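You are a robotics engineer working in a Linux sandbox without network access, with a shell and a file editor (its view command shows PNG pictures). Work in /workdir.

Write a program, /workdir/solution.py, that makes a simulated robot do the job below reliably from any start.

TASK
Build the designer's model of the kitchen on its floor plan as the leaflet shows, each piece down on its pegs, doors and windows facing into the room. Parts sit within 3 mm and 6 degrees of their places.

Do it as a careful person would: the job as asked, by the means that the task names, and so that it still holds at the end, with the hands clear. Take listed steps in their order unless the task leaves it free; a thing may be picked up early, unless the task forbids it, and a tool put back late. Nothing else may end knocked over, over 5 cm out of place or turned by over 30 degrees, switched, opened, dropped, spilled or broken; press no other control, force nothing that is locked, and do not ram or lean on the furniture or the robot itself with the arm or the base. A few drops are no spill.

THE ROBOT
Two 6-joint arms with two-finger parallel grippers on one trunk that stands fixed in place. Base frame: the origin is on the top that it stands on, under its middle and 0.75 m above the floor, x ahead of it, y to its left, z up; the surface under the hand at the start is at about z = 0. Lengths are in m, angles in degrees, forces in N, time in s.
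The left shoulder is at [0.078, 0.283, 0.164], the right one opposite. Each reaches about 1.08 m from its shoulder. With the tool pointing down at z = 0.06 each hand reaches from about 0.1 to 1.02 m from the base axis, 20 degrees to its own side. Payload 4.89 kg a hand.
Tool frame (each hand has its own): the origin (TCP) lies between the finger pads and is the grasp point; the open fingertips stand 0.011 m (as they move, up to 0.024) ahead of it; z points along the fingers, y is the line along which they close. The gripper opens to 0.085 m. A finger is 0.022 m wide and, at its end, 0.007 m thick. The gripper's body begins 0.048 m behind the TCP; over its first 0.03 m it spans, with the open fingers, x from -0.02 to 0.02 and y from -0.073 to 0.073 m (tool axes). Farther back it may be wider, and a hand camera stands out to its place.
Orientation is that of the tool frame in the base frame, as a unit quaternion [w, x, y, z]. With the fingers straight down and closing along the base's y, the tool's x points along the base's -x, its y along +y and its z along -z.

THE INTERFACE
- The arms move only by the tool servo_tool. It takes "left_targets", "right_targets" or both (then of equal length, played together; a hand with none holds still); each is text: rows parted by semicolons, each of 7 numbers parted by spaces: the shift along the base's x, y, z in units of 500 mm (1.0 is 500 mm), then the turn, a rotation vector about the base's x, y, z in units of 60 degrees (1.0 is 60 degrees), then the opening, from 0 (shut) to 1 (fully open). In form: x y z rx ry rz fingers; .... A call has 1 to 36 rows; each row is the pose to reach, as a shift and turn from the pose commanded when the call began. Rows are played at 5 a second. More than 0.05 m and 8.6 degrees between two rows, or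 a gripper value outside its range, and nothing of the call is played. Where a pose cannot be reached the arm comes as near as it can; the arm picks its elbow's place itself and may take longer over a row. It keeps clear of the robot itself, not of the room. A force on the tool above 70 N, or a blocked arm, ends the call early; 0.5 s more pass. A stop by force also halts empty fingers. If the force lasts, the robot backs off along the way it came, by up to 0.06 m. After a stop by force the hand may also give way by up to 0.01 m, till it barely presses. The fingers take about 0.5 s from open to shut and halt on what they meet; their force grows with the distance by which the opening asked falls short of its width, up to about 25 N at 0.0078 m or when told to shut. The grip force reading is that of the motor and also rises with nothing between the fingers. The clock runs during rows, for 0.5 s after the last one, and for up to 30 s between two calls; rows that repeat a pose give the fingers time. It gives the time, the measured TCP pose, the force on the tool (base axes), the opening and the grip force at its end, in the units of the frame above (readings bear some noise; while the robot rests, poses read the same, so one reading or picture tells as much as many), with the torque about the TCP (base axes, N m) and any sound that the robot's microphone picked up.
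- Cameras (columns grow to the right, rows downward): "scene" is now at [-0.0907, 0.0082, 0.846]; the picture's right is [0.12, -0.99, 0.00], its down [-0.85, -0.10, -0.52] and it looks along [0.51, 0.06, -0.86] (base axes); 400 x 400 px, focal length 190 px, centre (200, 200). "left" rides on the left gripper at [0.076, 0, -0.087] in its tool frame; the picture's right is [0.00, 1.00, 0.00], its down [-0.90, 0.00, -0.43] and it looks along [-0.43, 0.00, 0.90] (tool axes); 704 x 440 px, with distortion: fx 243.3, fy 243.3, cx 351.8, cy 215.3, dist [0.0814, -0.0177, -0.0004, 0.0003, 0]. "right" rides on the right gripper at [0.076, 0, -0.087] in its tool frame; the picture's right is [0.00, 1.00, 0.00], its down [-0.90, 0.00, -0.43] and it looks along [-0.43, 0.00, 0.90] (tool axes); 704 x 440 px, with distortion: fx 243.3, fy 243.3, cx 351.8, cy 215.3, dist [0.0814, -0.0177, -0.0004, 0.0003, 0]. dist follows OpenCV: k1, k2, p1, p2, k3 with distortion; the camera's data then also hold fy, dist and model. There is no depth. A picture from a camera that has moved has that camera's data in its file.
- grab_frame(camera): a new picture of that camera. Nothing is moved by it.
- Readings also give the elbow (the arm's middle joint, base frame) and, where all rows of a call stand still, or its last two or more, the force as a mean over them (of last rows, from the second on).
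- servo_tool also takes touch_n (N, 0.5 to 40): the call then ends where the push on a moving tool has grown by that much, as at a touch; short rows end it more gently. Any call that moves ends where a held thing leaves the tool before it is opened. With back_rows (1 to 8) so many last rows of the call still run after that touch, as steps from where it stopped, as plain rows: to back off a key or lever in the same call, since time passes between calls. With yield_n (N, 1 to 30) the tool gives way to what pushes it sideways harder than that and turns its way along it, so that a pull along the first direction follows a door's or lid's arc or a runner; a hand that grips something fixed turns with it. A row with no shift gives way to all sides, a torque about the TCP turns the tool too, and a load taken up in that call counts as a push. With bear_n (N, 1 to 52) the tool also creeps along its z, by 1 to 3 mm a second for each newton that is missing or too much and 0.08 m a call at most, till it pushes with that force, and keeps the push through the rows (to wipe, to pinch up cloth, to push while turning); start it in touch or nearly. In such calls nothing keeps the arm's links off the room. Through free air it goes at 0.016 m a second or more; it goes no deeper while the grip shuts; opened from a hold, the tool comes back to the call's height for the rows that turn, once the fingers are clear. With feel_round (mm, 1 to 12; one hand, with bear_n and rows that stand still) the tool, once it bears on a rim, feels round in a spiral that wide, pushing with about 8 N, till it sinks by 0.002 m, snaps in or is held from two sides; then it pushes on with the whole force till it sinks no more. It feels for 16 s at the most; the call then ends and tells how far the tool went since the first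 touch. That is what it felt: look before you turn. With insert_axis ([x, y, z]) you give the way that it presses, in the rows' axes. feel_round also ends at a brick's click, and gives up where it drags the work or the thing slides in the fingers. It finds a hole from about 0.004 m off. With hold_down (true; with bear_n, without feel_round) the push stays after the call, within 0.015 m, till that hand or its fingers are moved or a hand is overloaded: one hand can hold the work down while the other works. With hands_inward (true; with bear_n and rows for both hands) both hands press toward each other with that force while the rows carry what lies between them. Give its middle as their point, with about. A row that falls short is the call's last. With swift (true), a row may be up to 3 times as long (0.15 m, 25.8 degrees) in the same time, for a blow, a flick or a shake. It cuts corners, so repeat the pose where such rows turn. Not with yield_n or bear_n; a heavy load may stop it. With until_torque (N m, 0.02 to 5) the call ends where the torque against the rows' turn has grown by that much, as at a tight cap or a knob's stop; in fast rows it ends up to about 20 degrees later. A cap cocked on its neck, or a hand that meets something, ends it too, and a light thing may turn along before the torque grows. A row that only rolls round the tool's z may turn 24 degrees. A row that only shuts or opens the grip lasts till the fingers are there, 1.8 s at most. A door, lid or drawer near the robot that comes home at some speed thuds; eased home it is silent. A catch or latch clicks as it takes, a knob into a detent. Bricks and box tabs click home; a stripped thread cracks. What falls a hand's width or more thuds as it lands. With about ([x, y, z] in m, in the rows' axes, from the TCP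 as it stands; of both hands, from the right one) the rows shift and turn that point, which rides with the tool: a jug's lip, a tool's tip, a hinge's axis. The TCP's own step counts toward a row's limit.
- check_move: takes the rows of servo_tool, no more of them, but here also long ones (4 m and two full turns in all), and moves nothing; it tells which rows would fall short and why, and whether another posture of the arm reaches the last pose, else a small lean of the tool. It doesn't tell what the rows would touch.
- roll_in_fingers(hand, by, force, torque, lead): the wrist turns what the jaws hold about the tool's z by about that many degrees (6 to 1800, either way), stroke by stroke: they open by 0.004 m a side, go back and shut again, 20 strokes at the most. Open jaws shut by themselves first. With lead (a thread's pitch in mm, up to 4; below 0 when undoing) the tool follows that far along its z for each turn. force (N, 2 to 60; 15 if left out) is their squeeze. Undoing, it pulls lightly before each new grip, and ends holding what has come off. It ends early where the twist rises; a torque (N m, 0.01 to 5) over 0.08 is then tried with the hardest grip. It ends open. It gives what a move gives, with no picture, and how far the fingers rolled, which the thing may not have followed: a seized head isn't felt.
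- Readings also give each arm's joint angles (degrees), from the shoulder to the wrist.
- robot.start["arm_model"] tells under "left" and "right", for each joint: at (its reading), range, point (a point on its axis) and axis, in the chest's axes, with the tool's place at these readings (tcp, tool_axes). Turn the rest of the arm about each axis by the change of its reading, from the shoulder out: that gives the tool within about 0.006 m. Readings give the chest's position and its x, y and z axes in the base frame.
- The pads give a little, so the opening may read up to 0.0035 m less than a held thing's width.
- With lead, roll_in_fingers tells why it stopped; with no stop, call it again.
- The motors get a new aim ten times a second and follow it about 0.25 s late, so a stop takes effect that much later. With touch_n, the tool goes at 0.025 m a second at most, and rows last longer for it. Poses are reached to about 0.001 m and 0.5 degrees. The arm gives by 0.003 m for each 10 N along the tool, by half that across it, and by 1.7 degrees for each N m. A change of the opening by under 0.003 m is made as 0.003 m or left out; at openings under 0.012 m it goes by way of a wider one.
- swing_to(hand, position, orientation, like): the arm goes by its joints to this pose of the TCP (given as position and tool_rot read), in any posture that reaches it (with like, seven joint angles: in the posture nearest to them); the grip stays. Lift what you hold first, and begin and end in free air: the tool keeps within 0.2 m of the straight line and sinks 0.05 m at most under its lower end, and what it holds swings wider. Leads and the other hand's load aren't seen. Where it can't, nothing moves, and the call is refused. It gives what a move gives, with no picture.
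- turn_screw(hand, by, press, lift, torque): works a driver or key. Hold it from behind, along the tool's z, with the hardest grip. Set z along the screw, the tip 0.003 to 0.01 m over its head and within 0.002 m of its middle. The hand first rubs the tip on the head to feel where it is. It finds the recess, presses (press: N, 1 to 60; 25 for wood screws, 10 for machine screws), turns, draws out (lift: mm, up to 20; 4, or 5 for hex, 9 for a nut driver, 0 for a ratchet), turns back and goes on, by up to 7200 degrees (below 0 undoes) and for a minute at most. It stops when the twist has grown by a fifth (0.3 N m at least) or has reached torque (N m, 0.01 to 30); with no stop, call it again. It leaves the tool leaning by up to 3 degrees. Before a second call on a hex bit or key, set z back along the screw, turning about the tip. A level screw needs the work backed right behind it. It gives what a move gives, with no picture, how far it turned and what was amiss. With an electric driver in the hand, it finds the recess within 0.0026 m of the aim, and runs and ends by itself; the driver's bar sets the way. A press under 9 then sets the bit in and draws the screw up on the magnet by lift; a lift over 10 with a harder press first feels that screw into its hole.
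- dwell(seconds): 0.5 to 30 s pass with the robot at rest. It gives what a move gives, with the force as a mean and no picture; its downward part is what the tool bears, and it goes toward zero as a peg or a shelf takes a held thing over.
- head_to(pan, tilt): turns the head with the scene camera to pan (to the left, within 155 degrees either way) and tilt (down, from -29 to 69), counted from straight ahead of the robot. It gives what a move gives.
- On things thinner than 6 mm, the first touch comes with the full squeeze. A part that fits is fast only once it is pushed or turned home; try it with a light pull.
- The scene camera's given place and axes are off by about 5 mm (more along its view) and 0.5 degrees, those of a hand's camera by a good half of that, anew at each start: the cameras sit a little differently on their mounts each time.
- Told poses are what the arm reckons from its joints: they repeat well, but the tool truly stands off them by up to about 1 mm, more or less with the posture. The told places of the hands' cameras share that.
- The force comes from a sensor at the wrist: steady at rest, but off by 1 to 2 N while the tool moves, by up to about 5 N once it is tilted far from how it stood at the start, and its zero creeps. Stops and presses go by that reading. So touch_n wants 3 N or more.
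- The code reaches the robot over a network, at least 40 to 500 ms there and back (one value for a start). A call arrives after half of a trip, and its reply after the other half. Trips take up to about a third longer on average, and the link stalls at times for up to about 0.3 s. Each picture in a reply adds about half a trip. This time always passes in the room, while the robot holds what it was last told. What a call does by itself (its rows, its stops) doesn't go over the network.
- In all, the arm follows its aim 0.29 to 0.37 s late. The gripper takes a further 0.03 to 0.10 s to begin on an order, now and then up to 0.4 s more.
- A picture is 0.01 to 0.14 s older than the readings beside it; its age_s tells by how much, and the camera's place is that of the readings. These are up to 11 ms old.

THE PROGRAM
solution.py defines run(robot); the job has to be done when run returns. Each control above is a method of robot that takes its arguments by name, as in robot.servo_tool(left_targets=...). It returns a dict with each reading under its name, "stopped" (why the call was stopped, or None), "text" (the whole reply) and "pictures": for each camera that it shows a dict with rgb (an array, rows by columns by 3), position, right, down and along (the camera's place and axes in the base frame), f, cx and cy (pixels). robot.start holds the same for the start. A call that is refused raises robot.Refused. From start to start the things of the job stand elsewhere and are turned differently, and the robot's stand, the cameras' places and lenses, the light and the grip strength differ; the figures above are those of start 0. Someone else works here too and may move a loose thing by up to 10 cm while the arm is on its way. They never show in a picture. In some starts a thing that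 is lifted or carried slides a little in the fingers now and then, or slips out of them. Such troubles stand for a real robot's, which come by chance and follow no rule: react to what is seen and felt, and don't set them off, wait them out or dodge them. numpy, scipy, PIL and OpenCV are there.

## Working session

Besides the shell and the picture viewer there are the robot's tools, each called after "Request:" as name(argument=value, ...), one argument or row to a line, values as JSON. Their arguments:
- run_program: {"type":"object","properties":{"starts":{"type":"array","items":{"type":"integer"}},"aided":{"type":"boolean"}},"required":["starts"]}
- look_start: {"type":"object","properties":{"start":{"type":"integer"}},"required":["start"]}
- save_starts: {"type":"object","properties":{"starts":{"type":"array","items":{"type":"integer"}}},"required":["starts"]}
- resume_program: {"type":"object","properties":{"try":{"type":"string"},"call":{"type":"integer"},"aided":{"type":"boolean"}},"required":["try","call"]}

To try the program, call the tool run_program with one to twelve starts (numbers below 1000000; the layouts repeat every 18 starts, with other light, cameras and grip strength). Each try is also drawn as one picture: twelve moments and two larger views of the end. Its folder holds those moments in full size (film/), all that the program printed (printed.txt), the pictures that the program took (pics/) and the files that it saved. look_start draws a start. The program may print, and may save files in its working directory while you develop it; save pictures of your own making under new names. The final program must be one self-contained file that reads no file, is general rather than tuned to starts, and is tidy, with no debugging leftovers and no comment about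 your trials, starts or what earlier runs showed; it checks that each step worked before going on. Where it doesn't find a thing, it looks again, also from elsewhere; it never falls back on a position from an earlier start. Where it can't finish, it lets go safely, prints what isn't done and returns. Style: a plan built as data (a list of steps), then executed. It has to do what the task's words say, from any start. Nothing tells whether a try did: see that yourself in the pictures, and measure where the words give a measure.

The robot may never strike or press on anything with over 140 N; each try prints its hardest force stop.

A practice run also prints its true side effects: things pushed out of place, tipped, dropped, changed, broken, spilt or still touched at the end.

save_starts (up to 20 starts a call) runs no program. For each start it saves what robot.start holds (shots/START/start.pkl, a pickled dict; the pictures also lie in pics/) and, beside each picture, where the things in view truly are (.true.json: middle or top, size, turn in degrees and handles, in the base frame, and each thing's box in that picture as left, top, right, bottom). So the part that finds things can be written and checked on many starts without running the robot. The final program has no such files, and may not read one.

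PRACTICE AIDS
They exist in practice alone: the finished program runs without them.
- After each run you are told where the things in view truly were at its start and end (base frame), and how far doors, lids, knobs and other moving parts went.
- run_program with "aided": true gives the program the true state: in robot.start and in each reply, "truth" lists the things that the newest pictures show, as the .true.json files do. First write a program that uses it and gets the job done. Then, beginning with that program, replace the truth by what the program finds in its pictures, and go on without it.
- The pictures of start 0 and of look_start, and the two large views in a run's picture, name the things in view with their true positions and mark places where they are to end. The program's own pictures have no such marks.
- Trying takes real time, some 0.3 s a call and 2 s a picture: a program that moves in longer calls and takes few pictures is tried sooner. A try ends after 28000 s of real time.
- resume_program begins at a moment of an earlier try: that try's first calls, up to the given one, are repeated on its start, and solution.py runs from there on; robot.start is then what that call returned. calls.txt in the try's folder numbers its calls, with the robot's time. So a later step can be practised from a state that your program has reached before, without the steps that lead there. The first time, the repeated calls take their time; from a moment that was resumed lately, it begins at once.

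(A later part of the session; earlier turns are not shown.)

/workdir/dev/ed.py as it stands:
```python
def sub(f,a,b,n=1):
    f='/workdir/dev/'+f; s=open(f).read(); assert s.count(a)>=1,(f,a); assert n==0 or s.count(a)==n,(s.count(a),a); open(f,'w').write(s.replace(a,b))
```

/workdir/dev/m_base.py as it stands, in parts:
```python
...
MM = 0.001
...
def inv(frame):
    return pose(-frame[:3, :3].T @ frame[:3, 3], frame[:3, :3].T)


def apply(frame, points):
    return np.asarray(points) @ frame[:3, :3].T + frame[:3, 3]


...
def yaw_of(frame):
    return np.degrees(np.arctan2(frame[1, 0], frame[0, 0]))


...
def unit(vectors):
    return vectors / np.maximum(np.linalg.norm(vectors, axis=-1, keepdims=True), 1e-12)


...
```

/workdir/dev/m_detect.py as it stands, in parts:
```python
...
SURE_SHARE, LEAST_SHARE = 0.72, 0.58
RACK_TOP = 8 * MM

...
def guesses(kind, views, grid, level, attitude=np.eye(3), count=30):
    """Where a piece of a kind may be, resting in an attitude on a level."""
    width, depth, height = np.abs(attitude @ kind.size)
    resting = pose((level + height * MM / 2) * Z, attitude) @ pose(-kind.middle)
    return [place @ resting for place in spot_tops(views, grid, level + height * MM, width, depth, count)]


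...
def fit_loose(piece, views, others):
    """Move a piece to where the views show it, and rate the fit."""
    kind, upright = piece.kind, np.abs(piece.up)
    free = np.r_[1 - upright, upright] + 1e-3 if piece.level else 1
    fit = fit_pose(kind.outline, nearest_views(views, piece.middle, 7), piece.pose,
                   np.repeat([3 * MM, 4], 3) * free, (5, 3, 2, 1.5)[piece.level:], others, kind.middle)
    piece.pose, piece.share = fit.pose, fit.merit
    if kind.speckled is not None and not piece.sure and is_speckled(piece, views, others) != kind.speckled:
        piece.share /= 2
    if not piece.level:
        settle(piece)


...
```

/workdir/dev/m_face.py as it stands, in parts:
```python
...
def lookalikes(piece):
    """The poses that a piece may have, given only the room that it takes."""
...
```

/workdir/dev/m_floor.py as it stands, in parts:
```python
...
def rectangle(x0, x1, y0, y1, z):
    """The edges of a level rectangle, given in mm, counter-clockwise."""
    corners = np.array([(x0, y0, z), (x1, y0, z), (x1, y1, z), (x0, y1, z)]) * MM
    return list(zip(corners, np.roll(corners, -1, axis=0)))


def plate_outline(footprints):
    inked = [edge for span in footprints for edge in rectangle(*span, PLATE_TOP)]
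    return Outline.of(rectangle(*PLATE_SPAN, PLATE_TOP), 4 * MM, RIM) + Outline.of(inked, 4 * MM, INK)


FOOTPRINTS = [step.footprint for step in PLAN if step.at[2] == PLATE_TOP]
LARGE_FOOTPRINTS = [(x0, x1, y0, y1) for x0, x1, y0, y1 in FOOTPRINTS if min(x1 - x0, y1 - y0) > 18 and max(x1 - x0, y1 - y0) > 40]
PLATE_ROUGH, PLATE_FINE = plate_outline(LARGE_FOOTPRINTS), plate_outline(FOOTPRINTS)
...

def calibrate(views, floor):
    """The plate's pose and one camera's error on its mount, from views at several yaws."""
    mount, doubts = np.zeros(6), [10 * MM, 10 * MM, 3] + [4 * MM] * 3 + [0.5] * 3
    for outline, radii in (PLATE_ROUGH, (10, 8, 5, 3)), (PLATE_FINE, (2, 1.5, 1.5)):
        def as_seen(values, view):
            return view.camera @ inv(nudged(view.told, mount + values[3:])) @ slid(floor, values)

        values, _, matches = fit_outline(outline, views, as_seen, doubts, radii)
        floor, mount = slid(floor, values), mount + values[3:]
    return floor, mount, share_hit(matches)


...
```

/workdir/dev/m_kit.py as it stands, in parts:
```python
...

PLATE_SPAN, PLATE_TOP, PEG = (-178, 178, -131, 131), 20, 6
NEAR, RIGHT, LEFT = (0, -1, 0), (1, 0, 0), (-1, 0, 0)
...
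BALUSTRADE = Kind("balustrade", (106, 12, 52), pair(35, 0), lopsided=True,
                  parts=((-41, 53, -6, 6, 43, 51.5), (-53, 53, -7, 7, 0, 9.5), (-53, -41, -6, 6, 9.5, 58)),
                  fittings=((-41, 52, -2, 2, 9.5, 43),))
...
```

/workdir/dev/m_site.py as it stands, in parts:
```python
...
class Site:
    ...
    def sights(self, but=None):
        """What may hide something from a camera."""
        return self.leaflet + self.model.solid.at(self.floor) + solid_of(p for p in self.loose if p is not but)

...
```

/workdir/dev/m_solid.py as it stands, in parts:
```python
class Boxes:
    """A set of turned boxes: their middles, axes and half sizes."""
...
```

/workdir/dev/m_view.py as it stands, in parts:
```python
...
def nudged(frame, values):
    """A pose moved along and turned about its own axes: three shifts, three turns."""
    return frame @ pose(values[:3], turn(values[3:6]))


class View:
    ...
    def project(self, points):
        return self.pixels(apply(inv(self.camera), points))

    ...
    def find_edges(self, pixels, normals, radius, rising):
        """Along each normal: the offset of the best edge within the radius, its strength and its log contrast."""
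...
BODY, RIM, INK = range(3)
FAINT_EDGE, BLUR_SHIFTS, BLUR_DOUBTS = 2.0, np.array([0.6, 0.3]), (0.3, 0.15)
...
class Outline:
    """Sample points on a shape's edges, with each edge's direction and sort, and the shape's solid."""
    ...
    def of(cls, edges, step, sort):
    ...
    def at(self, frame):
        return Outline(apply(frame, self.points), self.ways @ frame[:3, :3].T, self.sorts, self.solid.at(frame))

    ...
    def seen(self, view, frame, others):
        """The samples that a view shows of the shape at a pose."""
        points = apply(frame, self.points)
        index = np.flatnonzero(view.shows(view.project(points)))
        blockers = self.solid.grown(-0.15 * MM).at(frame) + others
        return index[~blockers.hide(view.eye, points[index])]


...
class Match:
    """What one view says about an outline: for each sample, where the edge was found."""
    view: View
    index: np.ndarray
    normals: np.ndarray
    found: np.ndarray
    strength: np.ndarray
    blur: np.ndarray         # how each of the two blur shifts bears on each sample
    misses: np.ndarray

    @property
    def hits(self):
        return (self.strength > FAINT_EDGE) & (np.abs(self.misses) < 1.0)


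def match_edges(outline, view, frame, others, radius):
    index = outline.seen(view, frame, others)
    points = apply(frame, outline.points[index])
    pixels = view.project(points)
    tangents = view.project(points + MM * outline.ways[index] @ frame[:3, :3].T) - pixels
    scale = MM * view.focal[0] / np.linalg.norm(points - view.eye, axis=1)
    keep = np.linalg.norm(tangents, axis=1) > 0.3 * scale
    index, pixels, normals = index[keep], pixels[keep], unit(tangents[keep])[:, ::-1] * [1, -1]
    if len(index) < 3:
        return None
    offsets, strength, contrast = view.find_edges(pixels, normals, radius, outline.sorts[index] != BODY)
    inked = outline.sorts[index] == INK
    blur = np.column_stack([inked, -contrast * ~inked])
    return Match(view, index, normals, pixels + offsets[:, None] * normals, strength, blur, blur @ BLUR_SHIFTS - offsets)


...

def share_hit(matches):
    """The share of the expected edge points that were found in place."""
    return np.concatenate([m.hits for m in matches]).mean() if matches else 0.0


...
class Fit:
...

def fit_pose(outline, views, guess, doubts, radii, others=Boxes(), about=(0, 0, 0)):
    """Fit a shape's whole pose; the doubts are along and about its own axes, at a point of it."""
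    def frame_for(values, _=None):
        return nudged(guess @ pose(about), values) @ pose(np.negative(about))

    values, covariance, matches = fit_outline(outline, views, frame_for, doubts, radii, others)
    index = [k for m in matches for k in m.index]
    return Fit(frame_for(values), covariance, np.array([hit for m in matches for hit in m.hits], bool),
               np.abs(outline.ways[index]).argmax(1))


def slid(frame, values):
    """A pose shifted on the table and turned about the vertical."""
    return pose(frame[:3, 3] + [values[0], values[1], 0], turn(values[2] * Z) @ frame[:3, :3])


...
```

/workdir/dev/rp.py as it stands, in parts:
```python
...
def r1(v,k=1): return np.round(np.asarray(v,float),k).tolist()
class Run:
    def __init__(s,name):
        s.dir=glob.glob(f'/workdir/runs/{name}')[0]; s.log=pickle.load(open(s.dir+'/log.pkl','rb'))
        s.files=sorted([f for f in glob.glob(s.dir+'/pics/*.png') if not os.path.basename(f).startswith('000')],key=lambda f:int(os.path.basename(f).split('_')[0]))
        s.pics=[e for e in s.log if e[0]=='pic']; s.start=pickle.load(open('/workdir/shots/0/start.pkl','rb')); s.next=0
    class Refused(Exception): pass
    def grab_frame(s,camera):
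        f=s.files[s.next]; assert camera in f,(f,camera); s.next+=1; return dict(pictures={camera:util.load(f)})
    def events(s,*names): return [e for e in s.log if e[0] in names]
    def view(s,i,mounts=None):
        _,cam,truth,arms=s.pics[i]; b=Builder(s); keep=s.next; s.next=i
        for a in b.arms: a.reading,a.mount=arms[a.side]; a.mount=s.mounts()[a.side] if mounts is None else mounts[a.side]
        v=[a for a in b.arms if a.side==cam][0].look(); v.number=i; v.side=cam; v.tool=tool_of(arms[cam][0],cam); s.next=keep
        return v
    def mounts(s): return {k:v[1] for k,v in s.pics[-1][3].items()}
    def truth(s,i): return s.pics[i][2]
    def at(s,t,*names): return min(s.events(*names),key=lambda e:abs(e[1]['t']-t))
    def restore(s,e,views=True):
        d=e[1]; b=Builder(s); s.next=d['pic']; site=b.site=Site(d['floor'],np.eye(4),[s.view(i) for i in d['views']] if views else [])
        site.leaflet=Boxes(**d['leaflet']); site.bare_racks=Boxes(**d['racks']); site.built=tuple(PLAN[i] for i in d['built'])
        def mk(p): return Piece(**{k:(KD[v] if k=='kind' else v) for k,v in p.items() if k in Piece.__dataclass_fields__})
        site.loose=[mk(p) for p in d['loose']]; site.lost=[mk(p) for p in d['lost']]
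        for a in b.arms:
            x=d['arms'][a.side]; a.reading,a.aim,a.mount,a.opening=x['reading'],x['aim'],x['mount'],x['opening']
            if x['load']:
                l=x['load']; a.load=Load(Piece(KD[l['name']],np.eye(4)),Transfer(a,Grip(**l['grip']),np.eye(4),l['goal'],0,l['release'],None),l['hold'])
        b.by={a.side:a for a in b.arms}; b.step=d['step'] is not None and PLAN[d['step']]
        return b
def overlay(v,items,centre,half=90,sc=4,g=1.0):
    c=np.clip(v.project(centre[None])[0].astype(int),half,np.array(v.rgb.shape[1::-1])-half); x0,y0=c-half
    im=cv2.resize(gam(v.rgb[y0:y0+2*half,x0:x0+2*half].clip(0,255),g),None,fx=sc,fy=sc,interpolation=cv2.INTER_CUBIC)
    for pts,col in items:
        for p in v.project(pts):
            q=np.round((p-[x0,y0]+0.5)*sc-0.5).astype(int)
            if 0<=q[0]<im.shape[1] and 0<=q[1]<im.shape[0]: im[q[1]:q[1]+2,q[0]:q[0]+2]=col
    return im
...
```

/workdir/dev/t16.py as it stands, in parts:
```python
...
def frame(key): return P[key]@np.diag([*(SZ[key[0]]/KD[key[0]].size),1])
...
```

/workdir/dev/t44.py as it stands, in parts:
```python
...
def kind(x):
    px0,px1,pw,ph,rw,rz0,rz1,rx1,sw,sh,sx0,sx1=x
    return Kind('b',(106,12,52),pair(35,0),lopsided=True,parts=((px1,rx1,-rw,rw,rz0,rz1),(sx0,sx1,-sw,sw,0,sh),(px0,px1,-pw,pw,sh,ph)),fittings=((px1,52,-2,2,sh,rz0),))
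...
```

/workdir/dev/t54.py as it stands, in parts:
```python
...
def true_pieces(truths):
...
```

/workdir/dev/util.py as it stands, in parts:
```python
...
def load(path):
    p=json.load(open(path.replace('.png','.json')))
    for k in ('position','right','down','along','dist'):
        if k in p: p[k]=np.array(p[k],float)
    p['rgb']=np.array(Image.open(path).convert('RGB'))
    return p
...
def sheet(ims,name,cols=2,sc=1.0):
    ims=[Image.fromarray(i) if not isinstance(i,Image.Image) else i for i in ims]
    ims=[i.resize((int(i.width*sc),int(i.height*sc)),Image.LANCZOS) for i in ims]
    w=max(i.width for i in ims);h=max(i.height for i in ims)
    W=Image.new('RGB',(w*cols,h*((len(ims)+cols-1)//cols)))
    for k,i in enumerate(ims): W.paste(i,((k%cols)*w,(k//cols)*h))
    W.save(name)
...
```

```bash
cd /workdir/dev; python - <<'EOF'
from ed import sub
sub('m_floor.py','''def plate_outline(footprints):
    inked = [edge for span in footprints for edge in rectangle(*span, PLATE_TOP)]
    return Outline.of(rectangle(*PLATE_SPAN, PLATE_TOP), 4 * MM, RIM) + Outline.of(inked, 4 * MM, INK)
''','''def plate_outline(footprints):
    """The floor plan's sheet, whose drawing is shrunk with it to lie just inside the plate's edges."""
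    shrink = 1 - SHEET_INSET / np.abs(PLATE_SPAN)
    inked = [edge for span in footprints for edge in rectangle(*span * shrink, PLATE_TOP)]
    return Outline.of(rectangle(*PLATE_SPAN * shrink, PLATE_TOP), 4 * MM, RIM) + Outline.of(inked, 4 * MM, INK)
''')
sub('m_kit.py','PLATE_SPAN, PLATE_TOP, PEG = (-178, 178, -131, 131), 20, 6','PLATE_SPAN, PLATE_TOP, SHEET_INSET, PEG = (-178, 178, -131, 131), 20, 0.85, 6')
s=open('m_view.py').read()
a=s.index('def match_edges('); b=s.index('def share_hit(')
s=s[:a]+'''def match_edges(outline, view, frame, others, radius, shift):
    index = outline.seen(view, frame, others)
    points = apply(frame, outline.points[index])
    pixels = view.project(points)
    tangents = view.project(points + MM * outline.ways[index] @ frame[:3, :3].T) - pixels
    scale = MM * view.focal[0] / np.linalg.norm(points - view.eye, axis=1)
    keep = np.linalg.norm(tangents, axis=1) > 0.3 * scale
    index, pixels, normals = index[keep], pixels[keep] + shift, unit(tangents[keep])[:, ::-1] * [1, -1]
    if len(index) < 3:
        return None
    offsets, strength, contrast = view.find_edges(pixels, normals, radius, outline.sorts[index] != BODY)
    inked = outline.sorts[index] == INK
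    return Match(view, index, normals, pixels + offsets[:, None] * normals, strength,
                 np.column_stack([inked, -contrast * ~inked]))


def fit_outline(outline, views, frame_for, doubts, radii, others=Boxes(), slack=1e-3):
    """Adjust values, which start at zero, till the outline lies on the pictures' edges.

    frame_for(values, view) is the shape's pose as that view sees it; doubts tell how far each value may
    well be off, and slack how many pixels each picture may be; radii are the search widths, in pixels,
    of the successive rounds.  Returns the values, their covariance and the last round's matches.
    """
    count, steps = len(doubts), np.diag(doubts) * 1e-3
    doubts = np.r_[doubts, BLUR_DOUBTS, np.full(2 * len(views), slack)]
    values, stiffness, matches = np.zeros(len(doubts)), np.diag(doubts ** -2), []

    def misses_at(trial):
        return np.concatenate([((m.view.project(apply(frame_for(trial, m.view), outline.points[m.index])) - m.found)
                                * m.normals).sum(1) + m.blur @ BLUR_SHIFTS for m in matches])

    for radius in radii:
        matches = [match_edges(outline, view, frame_for(values[:count], view), others, radius, shift)
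                   for view, shift in zip(views, values[count + 2:].reshape(-1, 2))]
        matches = [m for m in matches if m]
        if not matches:
            break
        misses = misses_at(values[:count])
        plain = np.vstack([np.hstack([m.blur] + [m.normals * (view is m.view) for view in views]) for m in matches])
        slopes = np.column_stack([(misses_at(values[:count] + step) - misses) / step.sum() for step in steps] + [plain])
        misses += plain @ values[count:]
        trust = np.clip((np.concatenate([m.strength for m in matches]) - FAINT_EDGE) / 6, 0, 1)
        change = np.zeros(len(doubts))
        for softness in np.array([0.5, 0.3, 0.2, 0.15, 0.15]) * radius + 0.15:
            weights = trust / (1 + ((misses + slopes @ change) / softness) ** 2) ** 2
            stiffness = slopes.T @ (weights[:, None] * slopes) + np.diag(doubts ** -2)
            change = -np.linalg.solve(stiffness, slopes.T @ (weights * misses) + values / doubts ** 2)
        values = values + change
        ends = np.cumsum([len(m.index) for m in matches])[:-1]
        for m, part in zip(matches, np.split(misses + slopes @ change, ends)):
            m.misses = part
    return values[:count], np.linalg.inv(stiffness)[:count, :count], matches


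'''+s[b:]
s=s.replace('''    misses: np.ndarray

    @property
    def hits''','''    misses: np.ndarray = None

    @property
    def hits''')
s=s.replace("def fit_pose(outline, views, guess, doubts, radii, others=Boxes(), about=(0, 0, 0)):","def fit_pose(outline, views, guess, doubts, radii, others=Boxes(), about=(0, 0, 0), slack=1e-3):")
s=s.replace("fit_outline(outline, views, frame_for, doubts, radii, others)\n    index","fit_outline(outline, views, frame_for, doubts, radii, others, slack)\n    index")
open('m_view.py','w').write(s)
sub('m_floor.py','''def calibrate(views, floor):
    """The plate's pose and one camera's error on its mount, from views at several yaws."""
    mount, doubts = np.zeros(6), [10 * MM, 10 * MM, 3] + [4 * MM] * 3 + [0.5] * 3
    for outline, radii in (PLATE_ROUGH, (10, 8, 5, 3)), (PLATE_FINE, (2, 1.5, 1.5)):
        def as_seen(values, view):
            return view.camera @ inv(nudged(view.told, mount + values[3:])) @ slid(floor, values)

        values, _, matches = fit_outline(outline, views, as_seen, doubts, radii)
        floor, mount = slid(floor, values), mount + values[3:]
    return floor, mount, share_hit(matches)
''','''def calibrate(views, floor, mount):
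    """The plate's pose and one camera's error on its mount, from views at several yaws and first guesses."""
    doubts = [10 * MM, 10 * MM, 3] + [4 * MM] * 3 + [0.5] * 3
    for outline, radii in (PLATE_ROUGH, (3, 2) if mount.any() else (10, 8, 5, 3)), (PLATE_FINE, (2, 1.5, 1.5)):
        def as_seen(values, view):
            return view.camera @ inv(nudged(view.told, mount + values[3:])) @ slid(floor, values)

        values, _, matches = fit_outline(outline, views, as_seen, doubts, radii)
        floor, mount = slid(floor, values), mount + values[3:]
    return floor, mount, share_hit(matches)
''')
EOF
cat > t61.py <<'EOF'
from t54 import *
out={}
for name in sys.argv[1:]:
    R=Run(name); b=R.restore(R.events('mend')[0]); site=b.site
    ps,fl=true_pieces([R.truth(i) for i in range(20)])
    whole=functools.reduce(lambda a,b:a+b,[p.kind.outline.at(p.pose) for p in ps]); out[name]={}
    for side in 'right','left':
        vs=[v for v in site.views if v.side==side]
        for v in vs: v.camera=v.told
        f,m,sh=calibrate(vs[:4],site.floor,np.zeros(6)); f,m2,sh2=calibrate(vs,f,m); out[name][side]=m2
        for v in vs: v.camera=nudged(v.told,m2)
        def as_seen(val,view): return view.camera@inv(nudged(view.camera,val))
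        val,cov,mt=fit_outline(whole,vs,as_seen,[4*MM]*3+[.5]*3,(4,3,2,1.5,1.5),site.leaflet)
        _,_,mm=fit_outline(whole,vs,as_seen,[1e-6]*6,(1.5,),site.leaflet)
        print(name,side,'%.2f %.2f'%(sh,sh2),'first',r1((m-m2)[:3]/MM),r1((m-m2)[3:],2),'left',r1(val[:3]/MM),r1(val[3:],2),'pieces %.2f best %.2f'%(share_hit(mm),share_hit(mt)),r1((f[:2,3]-fl['centre'][:2])/MM),r1(yaw_of(f),2))
pickle.dump(out,open('/workdir/dev/mounts.pkl','wb'))
EOF
cd ..; python dev/t61.py 017_start{0,1,2,5,11,12}
```

```text
017_start0 right 0.99 0.99 first [-0.0, 0.1, 0.1] [0.02, 0.05, -0.16] left [-0.2, -0.3, 0.2] [-0.01, 0.09, 0.06] pieces 0.83 best 0.83 [-0.3, -1.2] -89.45
017_start0 left 0.99 0.99 first [0.2, -0.1, 0.2] [-0.03, 0.05, -0.28] left [0.2, -1.6, -0.1] [-0.22, -0.02, 0.11] pieces 0.80 best 0.81 [-0.1, -1.8] -89.36
017_start1 right 0.99 0.98 first [0.1, -0.0, 0.0] [-0.0, -0.07, 0.2] left [0.3, 0.5, -0.0] [0.07, -0.02, -0.08] pieces 0.93 best 0.94 [0.4, -0.6] -91.28
017_start1 left 0.99 0.99 first [-0.1, 0.1, 0.2] [0.01, 0.08, -0.23] left [-0.2, 1.1, -0.2] [0.18, 0.0, -0.05] pieces 0.91 best 0.92 [0.4, -0.6] -91.25
017_start2 right 0.98 0.98 first [-0.1, -0.2, -0.2] [-0.03, 0.05, -0.12] left [-0.7, 0.3, 0.4] [0.06, 0.11, 0.02] pieces 0.85 best 0.84 [-0.1, -1.0] -94.14
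017_start2 left 0.98 0.97 first [0.0, -0.1, 0.0] [-0.01, -0.0, -0.03] left [0.4, 0.2, -0.1] [0.01, -0.06, 0.03] pieces 0.87 best 0.88 [-0.2, -0.4] -94.1
017_start5 right 0.99 0.98 first [-0.3, 0.5, 0.2] [0.08, 0.14, -0.34] left [-0.4, 0.7, -0.1] [0.11, 0.09, 0.04] pieces 0.88 best 0.88 [0.0, -0.0] -85.3
017_start5 left 0.99 0.97 first [-0.0, -0.1, 0.1] [-0.03, 0.12, -0.42] left [-0.5, -1.5, -0.2] [-0.28, 0.09, 0.04] pieces 0.79 best 0.81 [-0.4, -0.5] -85.35
017_start11 right 0.99 0.99 first [0.1, 0.2, 0.2] [0.05, -0.01, 0.04] left [0.1, 0.5, -0.4] [0.07, -0.01, -0.01] pieces 0.89 best 0.89 [-0.1, 0.9] -92.58
017_start11 left 0.99 0.99 first [-0.0, 0.1, 0.2] [0.01, 0.01, -0.05] left [0.1, 0.8, -0.3] [0.1, -0.03, 0.02] pieces 0.90 best 0.92 [0.1, 0.1] -92.61
017_start12 right 0.99 0.99 first [0.0, -0.2, -0.1] [-0.03, -0.02, 0.03] left [0.1, 0.1, -0.2] [0.0, 0.02, -0.03] pieces 0.87 best 0.86 [-0.1, -0.7] -88.39
017_start12 left 0.99 0.99 first [-0.3, 0.1, 0.1] [0.02, 0.03, 0.08] left [-0.3, 1.1, -0.2] [0.17, 0.03, -0.04] pieces 0.91 best 0.90 [0.0, -0.4] -88.38
```

```bash
cd /workdir/dev; python - <<'EOF'
from ed import sub
sub('rp.py',"    def mounts(s): return {k:v[1] for k,v in s.pics[-1][3].items()}","    def mounts(s): return FIXED.get(os.path.basename(s.dir)) or {k:v[1] for k,v in s.pics[-1][3].items()}")
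sub('rp.py',"class Run:","FIXED=pickle.load(open('/workdir/dev/mounts.pkl','rb'))\nclass Run:")
sub('m_detect.py',"others, kind.middle)\n    piece.pose, piece.share","others, kind.middle, SLACK)\n    piece.pose, piece.share")
sub('m_detect.py',"RACK_TOP = 8 * MM","RACK_TOP, SLACK = 8 * MM, 0.5")
EOF
cat > t62.py <<'EOF'
from t54 import *
import dv
rows=[]
for name in sys.argv[1:]:
    R=Run(name); ev=[e for e in R.log if e[0]!='pic']; seen=[]
    for k,e in enumerate(ev):
        if e[0]!='examine': continue
        ns=[]
        for f in ev[k+1:]:
            if f[0]!='note': break
            ns.append(f[2][0])
        if len(ns)<2: continue
        b=R.restore(e,False); site=b.site; p=[p for p in site.loose if not p.sure and p.kind.name==e[2][0]][-1]
        if any(n==p.kind.name and np.linalg.norm(m-p.middle)<0.01 for n,m in seen): continue
        seen.append((p.kind.name,p.middle)); vs=[R.view(i) for i in ns[:2]]; out=[]; p0=p.pose; lv=p.level
        for sl in 1e-3,0.5,1.0:
            dv.SLACK=sl; p.pose,p.level=p0,lv; fit_loose(p,vs,site.sights(p)); out.append(p.share)
        tt=[t for i in ns for t in R.truth(i) or [] if t['name'].endswith(p.kind.name)]
        d=min([np.linalg.norm(t['centre']-p.middle) for t in tt],default=9)
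        rows.append((d<0.008,out[1],name[4:],round(e[1]['t']),p.kind.name,r1(out,2),r1(p.middle,2),'?' if d==9 else round(d*1000)))
for r in sorted(rows):
    if r[0] or r[1]>0.5: print(*r[:1],*r[2:])
print(len(rows))
EOF
cd ..; time python dev/t62.py 017_start{0,1,2,5,11,12}
```

```text
False start0 3183 balustrade [0.5, 0.5, 0.51] [0.33, -0.02, 0.03] ?
False start5 2138 pantry [0.39, 0.5, 0.46] [0.44, -0.13, 0.04] 283
False start5 652 pantry [0.49, 0.51, 0.5] [0.29, 0.03, 0.04] 499
False start5 1674 arch [0.49, 0.51, 0.5] [0.39, -0.21, 0.08] 562
False start5 514 island top [0.56, 0.51, 0.52] [0.26, 0.21, 0.01] 26
False start5 1958 pantry [0.51, 0.52, 0.52] [0.47, -0.13, 0.04] 271
False start5 1692 pedal bin [0.5, 0.52, 0.54] [0.26, -0.21, 0.03] 423
False start1 2658 microwave [0.53, 0.53, 0.56] [0.31, -0.08, 0.03] 264
False start5 422 island top [0.52, 0.53, 0.51] [0.24, 0.23, 0.0] 12
False start1 2807 microwave [0.54, 0.53, 0.54] [0.46, 0.14, 0.03] 117
False start1 2720 microwave [0.53, 0.54, 0.55] [0.38, 0.12, 0.03] 69
False start1 2520 microwave [0.49, 0.55, 0.6] [0.37, 0.19, 0.08] 25
False start5 2385 pantry [0.56, 0.56, 0.58] [0.47, -0.62, 0.01] 132
False start5 638 pantry [0.49, 0.56, 0.57] [0.28, 0.04, 0.04] 512
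False start1 164 balustrade [0.6, 0.58, 0.56] [0.51, -0.26, 0.03] ?
False start5 867 pantry [0.59, 0.59, 0.58] [0.35, -0.14, 0.04] 333
False start5 1274 pantry [0.59, 0.6, 0.62] [0.38, -0.19, 0.04] 290
False start5 534 crown molding [0.59, 0.6, 0.6] [0.43, 0.22, 0.02] 663
False start0 3204 balustrade [0.62, 0.63, 0.63] [0.33, 0.01, 0.03] ?
False start1 4262 microwave [0.61, 0.63, 0.63] [0.29, 0.02, 0.03] ?
False start5 214 balustrade [0.64, 0.65, 0.68] [0.54, -0.33, 0.03] ?
False start5 923 pantry [0.67, 0.66, 0.67] [0.39, 0.13, 0.04] 531
False start12 93 balustrade [0.7, 0.68, 0.69] [0.52, -0.23, 0.03] ?
False start0 1280 balustrade [0.7, 0.68, 0.68] [0.43, -0.2, 0.01] ?
False start11 336 crown molding [0.71, 0.72, 0.72] [0.22, -0.09, 0.04] 333
False start0 1392 balustrade [0.73, 0.72, 0.72] [0.48, -0.25, 0.05] ?
False start0 243 balustrade [0.68, 0.72, 0.74] [0.54, -0.27, 0.03] ?
False start11 1014 crown molding [0.59, 0.74, 0.74] [0.21, -0.12, 0.03] 310
False start11 1100 crown molding [0.75, 0.74, 0.73] [0.21, 0.07, 0.02] 447
False start11 578 crown molding [0.76, 0.76, 0.75] [0.22, -0.09, 0.03] 337
False start0 224 knee wall [0.81, 0.85, 0.84] [0.47, -0.25, 0.03] ?
False start5 200 knee wall [0.86, 0.86, 0.87] [0.48, -0.32, 0.03] ?
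False start5 367 window wall [0.91, 0.92, 0.92] [0.37, -0.53, 0.06] ?
False start5 165 patio door wall [0.93, 0.93, 0.94] [0.37, -0.48, 0.07] ?
False start0 156 patio door wall [0.94, 0.94, 0.94] [0.47, -0.41, 0.07] ?
False start0 184 window wall [0.95, 0.96, 0.96] [0.47, -0.46, 0.06] ?
False start0 107 arch [0.96, 0.96, 0.96] [0.29, 0.48, 0.08] ?
False start5 134 arch [0.95, 0.97, 0.96] [0.34, 0.35, 0.08] ?
True start5 322 crown molding [0.63, 0.59, 0.6] [0.23, -0.42, 0.01] 2
True start5 333 sink counter [0.72, 0.7, 0.71] [0.41, 0.22, 0.01] 7
True start5 142 hutch wall [0.74, 0.71, 0.73] [0.33, 0.4, 0.08] 3
True start0 202 pantry [0.46, 0.75, 0.7] [0.41, -0.3, 0.06] 4
True start1 581 crown molding [0.77, 0.77, 0.76] [0.15, -0.34, 0.01] 0
True start0 347 microwave [0.79, 0.78, 0.76] [0.21, -0.35, 0.01] 1
True start5 184 pantry [0.88, 0.85, 0.85] [0.61, -0.35, 0.06] 4
True start0 365 sink counter [0.81, 0.85, 0.85] [0.41, 0.31, 0.0] 7
True start5 304 microwave [0.86, 0.86, 0.86] [0.28, -0.27, 0.01] 1
True start5 1357 pedal bin [0.86, 0.86, 0.86] [0.66, -0.35, 0.01] 1
True start1 216 microwave [0.86, 0.86, 0.85] [0.61, -0.24, 0.01] 1
True start5 256 island base [0.87, 0.86, 0.86] [0.33, 0.24, 0.02] 4
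True start12 141 china cupboard [0.83, 0.86, 0.86] [0.33, -0.28, 0.02] 1
True start0 313 beadboard niche [0.88, 0.87, 0.86] [0.32, -0.2, 0.01] 4
True start5 392 fridge cupboard [0.89, 0.88, 0.87] [0.54, 0.23, 0.02] 0
True start0 395 china cupboard [0.88, 0.88, 0.88] [0.41, -0.22, 0.02] 1
True start5 2344 pantry [0.88, 0.89, 0.88] [0.35, -0.58, 0.06] 4
True start5 284 beadboard niche [0.9, 0.89, 0.89] [0.35, -0.35, 0.01] 4
True start5 1083 sink unit [0.87, 0.89, 0.88] [0.46, 0.26, 0.02] 4
True start5 413 fridge [0.91, 0.91, 0.91] [0.56, 0.31, 0.05] 3
True start0 286 fridge cupboard [0.91, 0.92, 0.92] [0.58, 0.35, 0.02] 0
True start5 236 drawer chest [0.92, 0.93, 0.93] [0.17, -0.29, 0.03] 3
True start5 273 sink unit [0.94, 0.93, 0.93] [0.47, 0.23, 0.02] 4
True start1 194 drawer chest [0.92, 0.93, 0.93] [0.28, -0.2, 0.03] 3
True start0 263 drawer chest [0.94, 0.94, 0.94] [0.28, -0.25, 0.03] 3
True start1 112 pantry [0.94, 0.95, 0.95] [0.37, -0.29, 0.06] 4
True start2 104 sink unit [0.95, 0.95, 0.95] [0.63, 0.45, 0.02] 3
121
real	0m41.975s
user	1m11.749s
sys	0m4.340s
```

```bash
cd /workdir; cat > dev/t63.py <<'EOF'
from rp import *
ims=[]
for arg in sys.argv[1:]:
    name,t=arg.split(':'); R=Run(name); ev=[e for e in R.log if e[0]!='pic']
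    e=R.at(float(t),'examine'); k=[i for i,x in enumerate(ev) if x is e][0]
    ns=[f[2][0] for f in ev[k+1:k+3] if f[0]=='note']
    b=R.restore(e,False); site=b.site; p=[p for p in site.loose if not p.sure and p.kind.name==e[2][0]][-1]
    vs=[R.view(i) for i in ns]; fit_loose(p,vs,site.sights(p))
    _,_,ms=fit_outline(p.kind.outline,vs,lambda v,_:p.pose,[1e-6],(1.5,),site.sights(p),0.5)
    for m in ms:
        pts=apply(p.pose,p.kind.outline.points[m.index])
        ims.append(overlay(m.view,[(pts[m.hits],(0,255,0)),(pts[~m.hits],(255,0,0))],p.middle,75,3,0.8))
sheet(ims,'/workdir/o.png',4)
EOF
python dev/t63.py 017_start1:164 017_start5:214 017_start0:1280 017_start5:322 017_start5:422 017_start5:333
```

```text
(no output)
```

View /workdir/o.png

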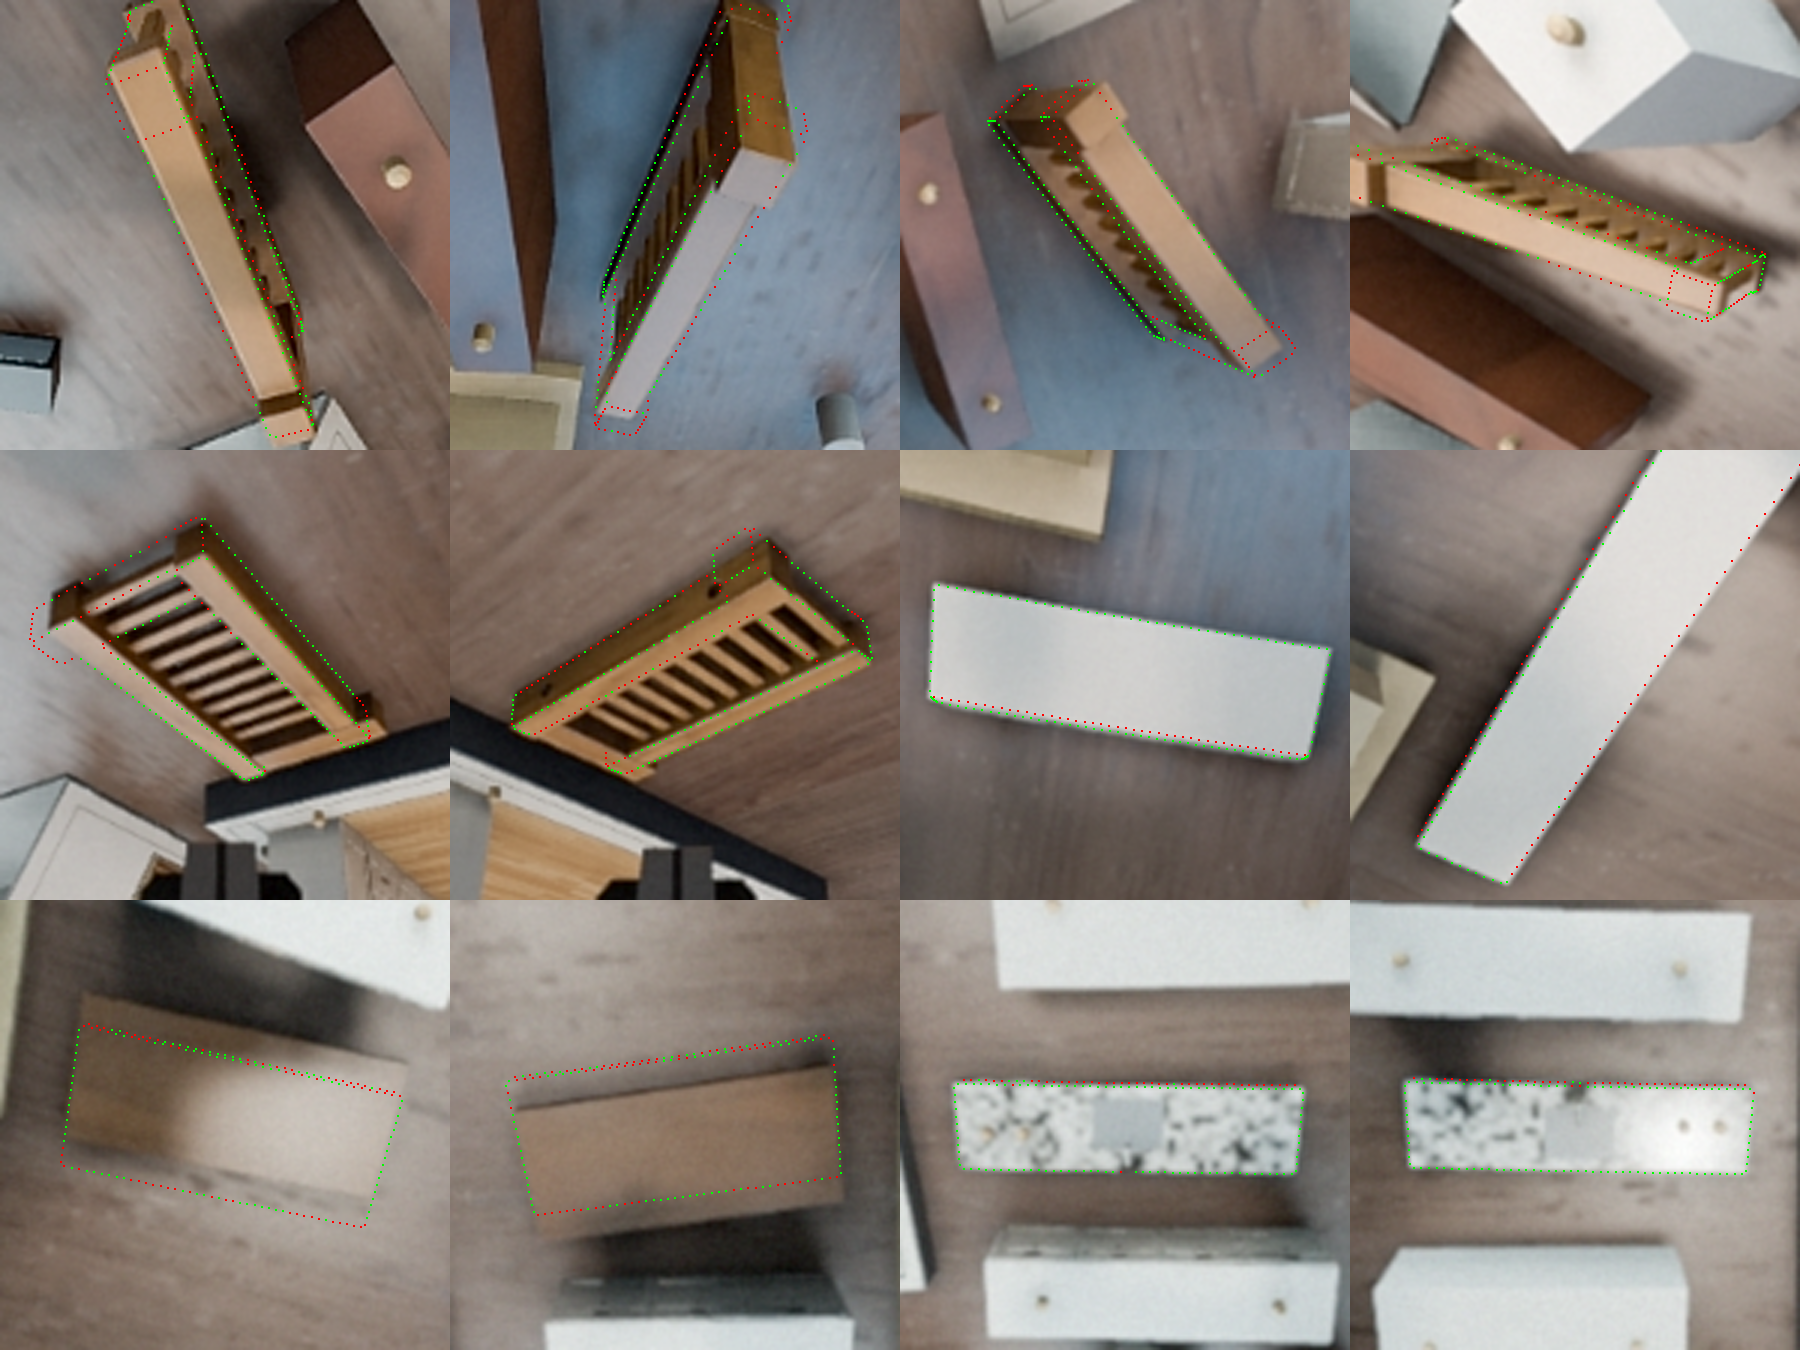

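```bash
cd /workdir; cat > dev/t64.py <<'EOF'
from rp import *
import dataclasses
sets=[]
for arg in '017_start1:164 017_start5:214 017_start0:1280 017_start0:243 017_start12:93 017_start5:850 017_start0:1392'.split():
    name,t=arg.split(':'); R=Run(name); ev=[e for e in R.log if e[0]!='pic']
    e=R.at(float(t),'examine'); k=[i for i,x in enumerate(ev) if x is e][0]
    if e[2][0]!='balustrade': print('skip',arg); continue
    ns=[f[2][0] for f in ev[k+1:k+3] if f[0]=='note']
    b=R.restore(e,False); site=b.site; p=[p for p in site.loose if not p.sure and p.kind.name==e[2][0]][-1]
    vs=[R.view(i) for i in ns]; oth=site.sights(p); best=None
    for f in lookalikes(p):
        fit=fit_pose(p.kind.outline,vs,f,np.repeat([3*MM,3],3),(7,5,3,2,1.5),oth,p.kind.middle,0.5)
        if best is None or fit.share>best.share: best=fit
    print(arg,'%.2f'%best.share); sets.append([vs,best.pose,oth])
P=dict(rw=5.,rt=51.5,rb=43.,re=53.,pw=6.,px=-41.,pt=58.,bw=6.,bh=9.5,L=53.)
def mk(P):
    return dataclasses.replace(BALUSTRADE,parts=((P['px'],P['re'],-P['rw'],P['rw'],P['rb'],P['rt']),(-P['L'],P['L'],-P['bw'],P['bw'],0,P['bh']),(-P['L'],P['px'],-P['pw'],P['pw'],P['bh'],P['pt'])))
def score(P,refit=False):
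    k=mk(P); s=n=0
    for it in sets:
        vs,f,oth=it
        if refit:
            lv=np.r_[1,1,.15,.1,.1,1] if f[2,2]>.9 else 1
            it[1]=f=fit_pose(k.outline,vs,f,np.repeat([2*MM,2],3)*lv,(3,2,1.5),oth,k.middle).pose
        _,_,ms=fit_outline(k.outline,vs,lambda v,_:f,[1e-6],(2,),oth,0.3)
        for m in ms: s+=((m.strength>2)*np.exp(-(m.misses/0.7)**2)).sum(); n+=len(m.index)
    return s/n
for it in range(3):
    print('%.3f'%score(P,True),P)
    for key in P:
        P[key]=max((P[key]+d for d in ((-2,-1,-.5,0,.5,1,2) if it<1 else (-.5,-.25,0,.25,.5))),key=lambda v:score({**P,key:v}))
print('%.3f'%score(P,True),P); k=mk(P); ims=[]
for vs,f,oth in sets[:6]:
    _,_,ms=fit_outline(k.outline,vs,lambda v,_:f,[1e-6],(1.5,),oth,0.5); print('%.2f'%share_hit(ms))
    for m in ms:
        pts=apply(f,k.outline.points[m.index]); ims.append(overlay(m.view,[(pts[m.hits],(0,255,0)),(pts[~m.hits],(255,0,0))],apply(f,k.middle),85,3,0.8))
sheet(ims,'/workdir/o.png',4,0.9)
EOF
time python dev/t64.py
```

```text
017_start1:164 0.84
017_start5:214 0.88
017_start0:1280 0.95
017_start0:243 0.90
017_start12:93 0.85
017_start5:850 0.93
017_start0:1392 0.84
0.594 {'rw': 5.0, 'rt': 51.5, 'rb': 43.0, 're': 53.0, 'pw': 6.0, 'px': -41.0, 'pt': 58.0, 'bw': 6.0, 'bh': 9.5, 'L': 53.0}
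0.659 {'rw': 5.0, 'rt': 52.0, 'rb': 42.0, 're': 52.5, 'pw': 5.5, 'px': -41.0, 'pt': 58.0, 'bw': 6.0, 'bh': 9.5, 'L': 53.0}
0.706 {'rw': 5.25, 'rt': 52.25, 'rb': 42.25, 're': 52.5, 'pw': 5.5, 'px': -41.0, 'pt': 58.25, 'bw': 6.25, 'bh': 10.0, 'L': 53.0}
0.764 {'rw': 5.5, 'rt': 52.25, 'rb': 42.5, 're': 52.5, 'pw': 5.75, 'px': -41.0, 'pt': 58.5, 'bw': 6.5, 'bh': 10.25, 'L': 53.0}
0.90
0.89
0.97
0.94
0.90
0.95
real	0m14.047s
user	0m15.778s
sys	0m0.338s
```

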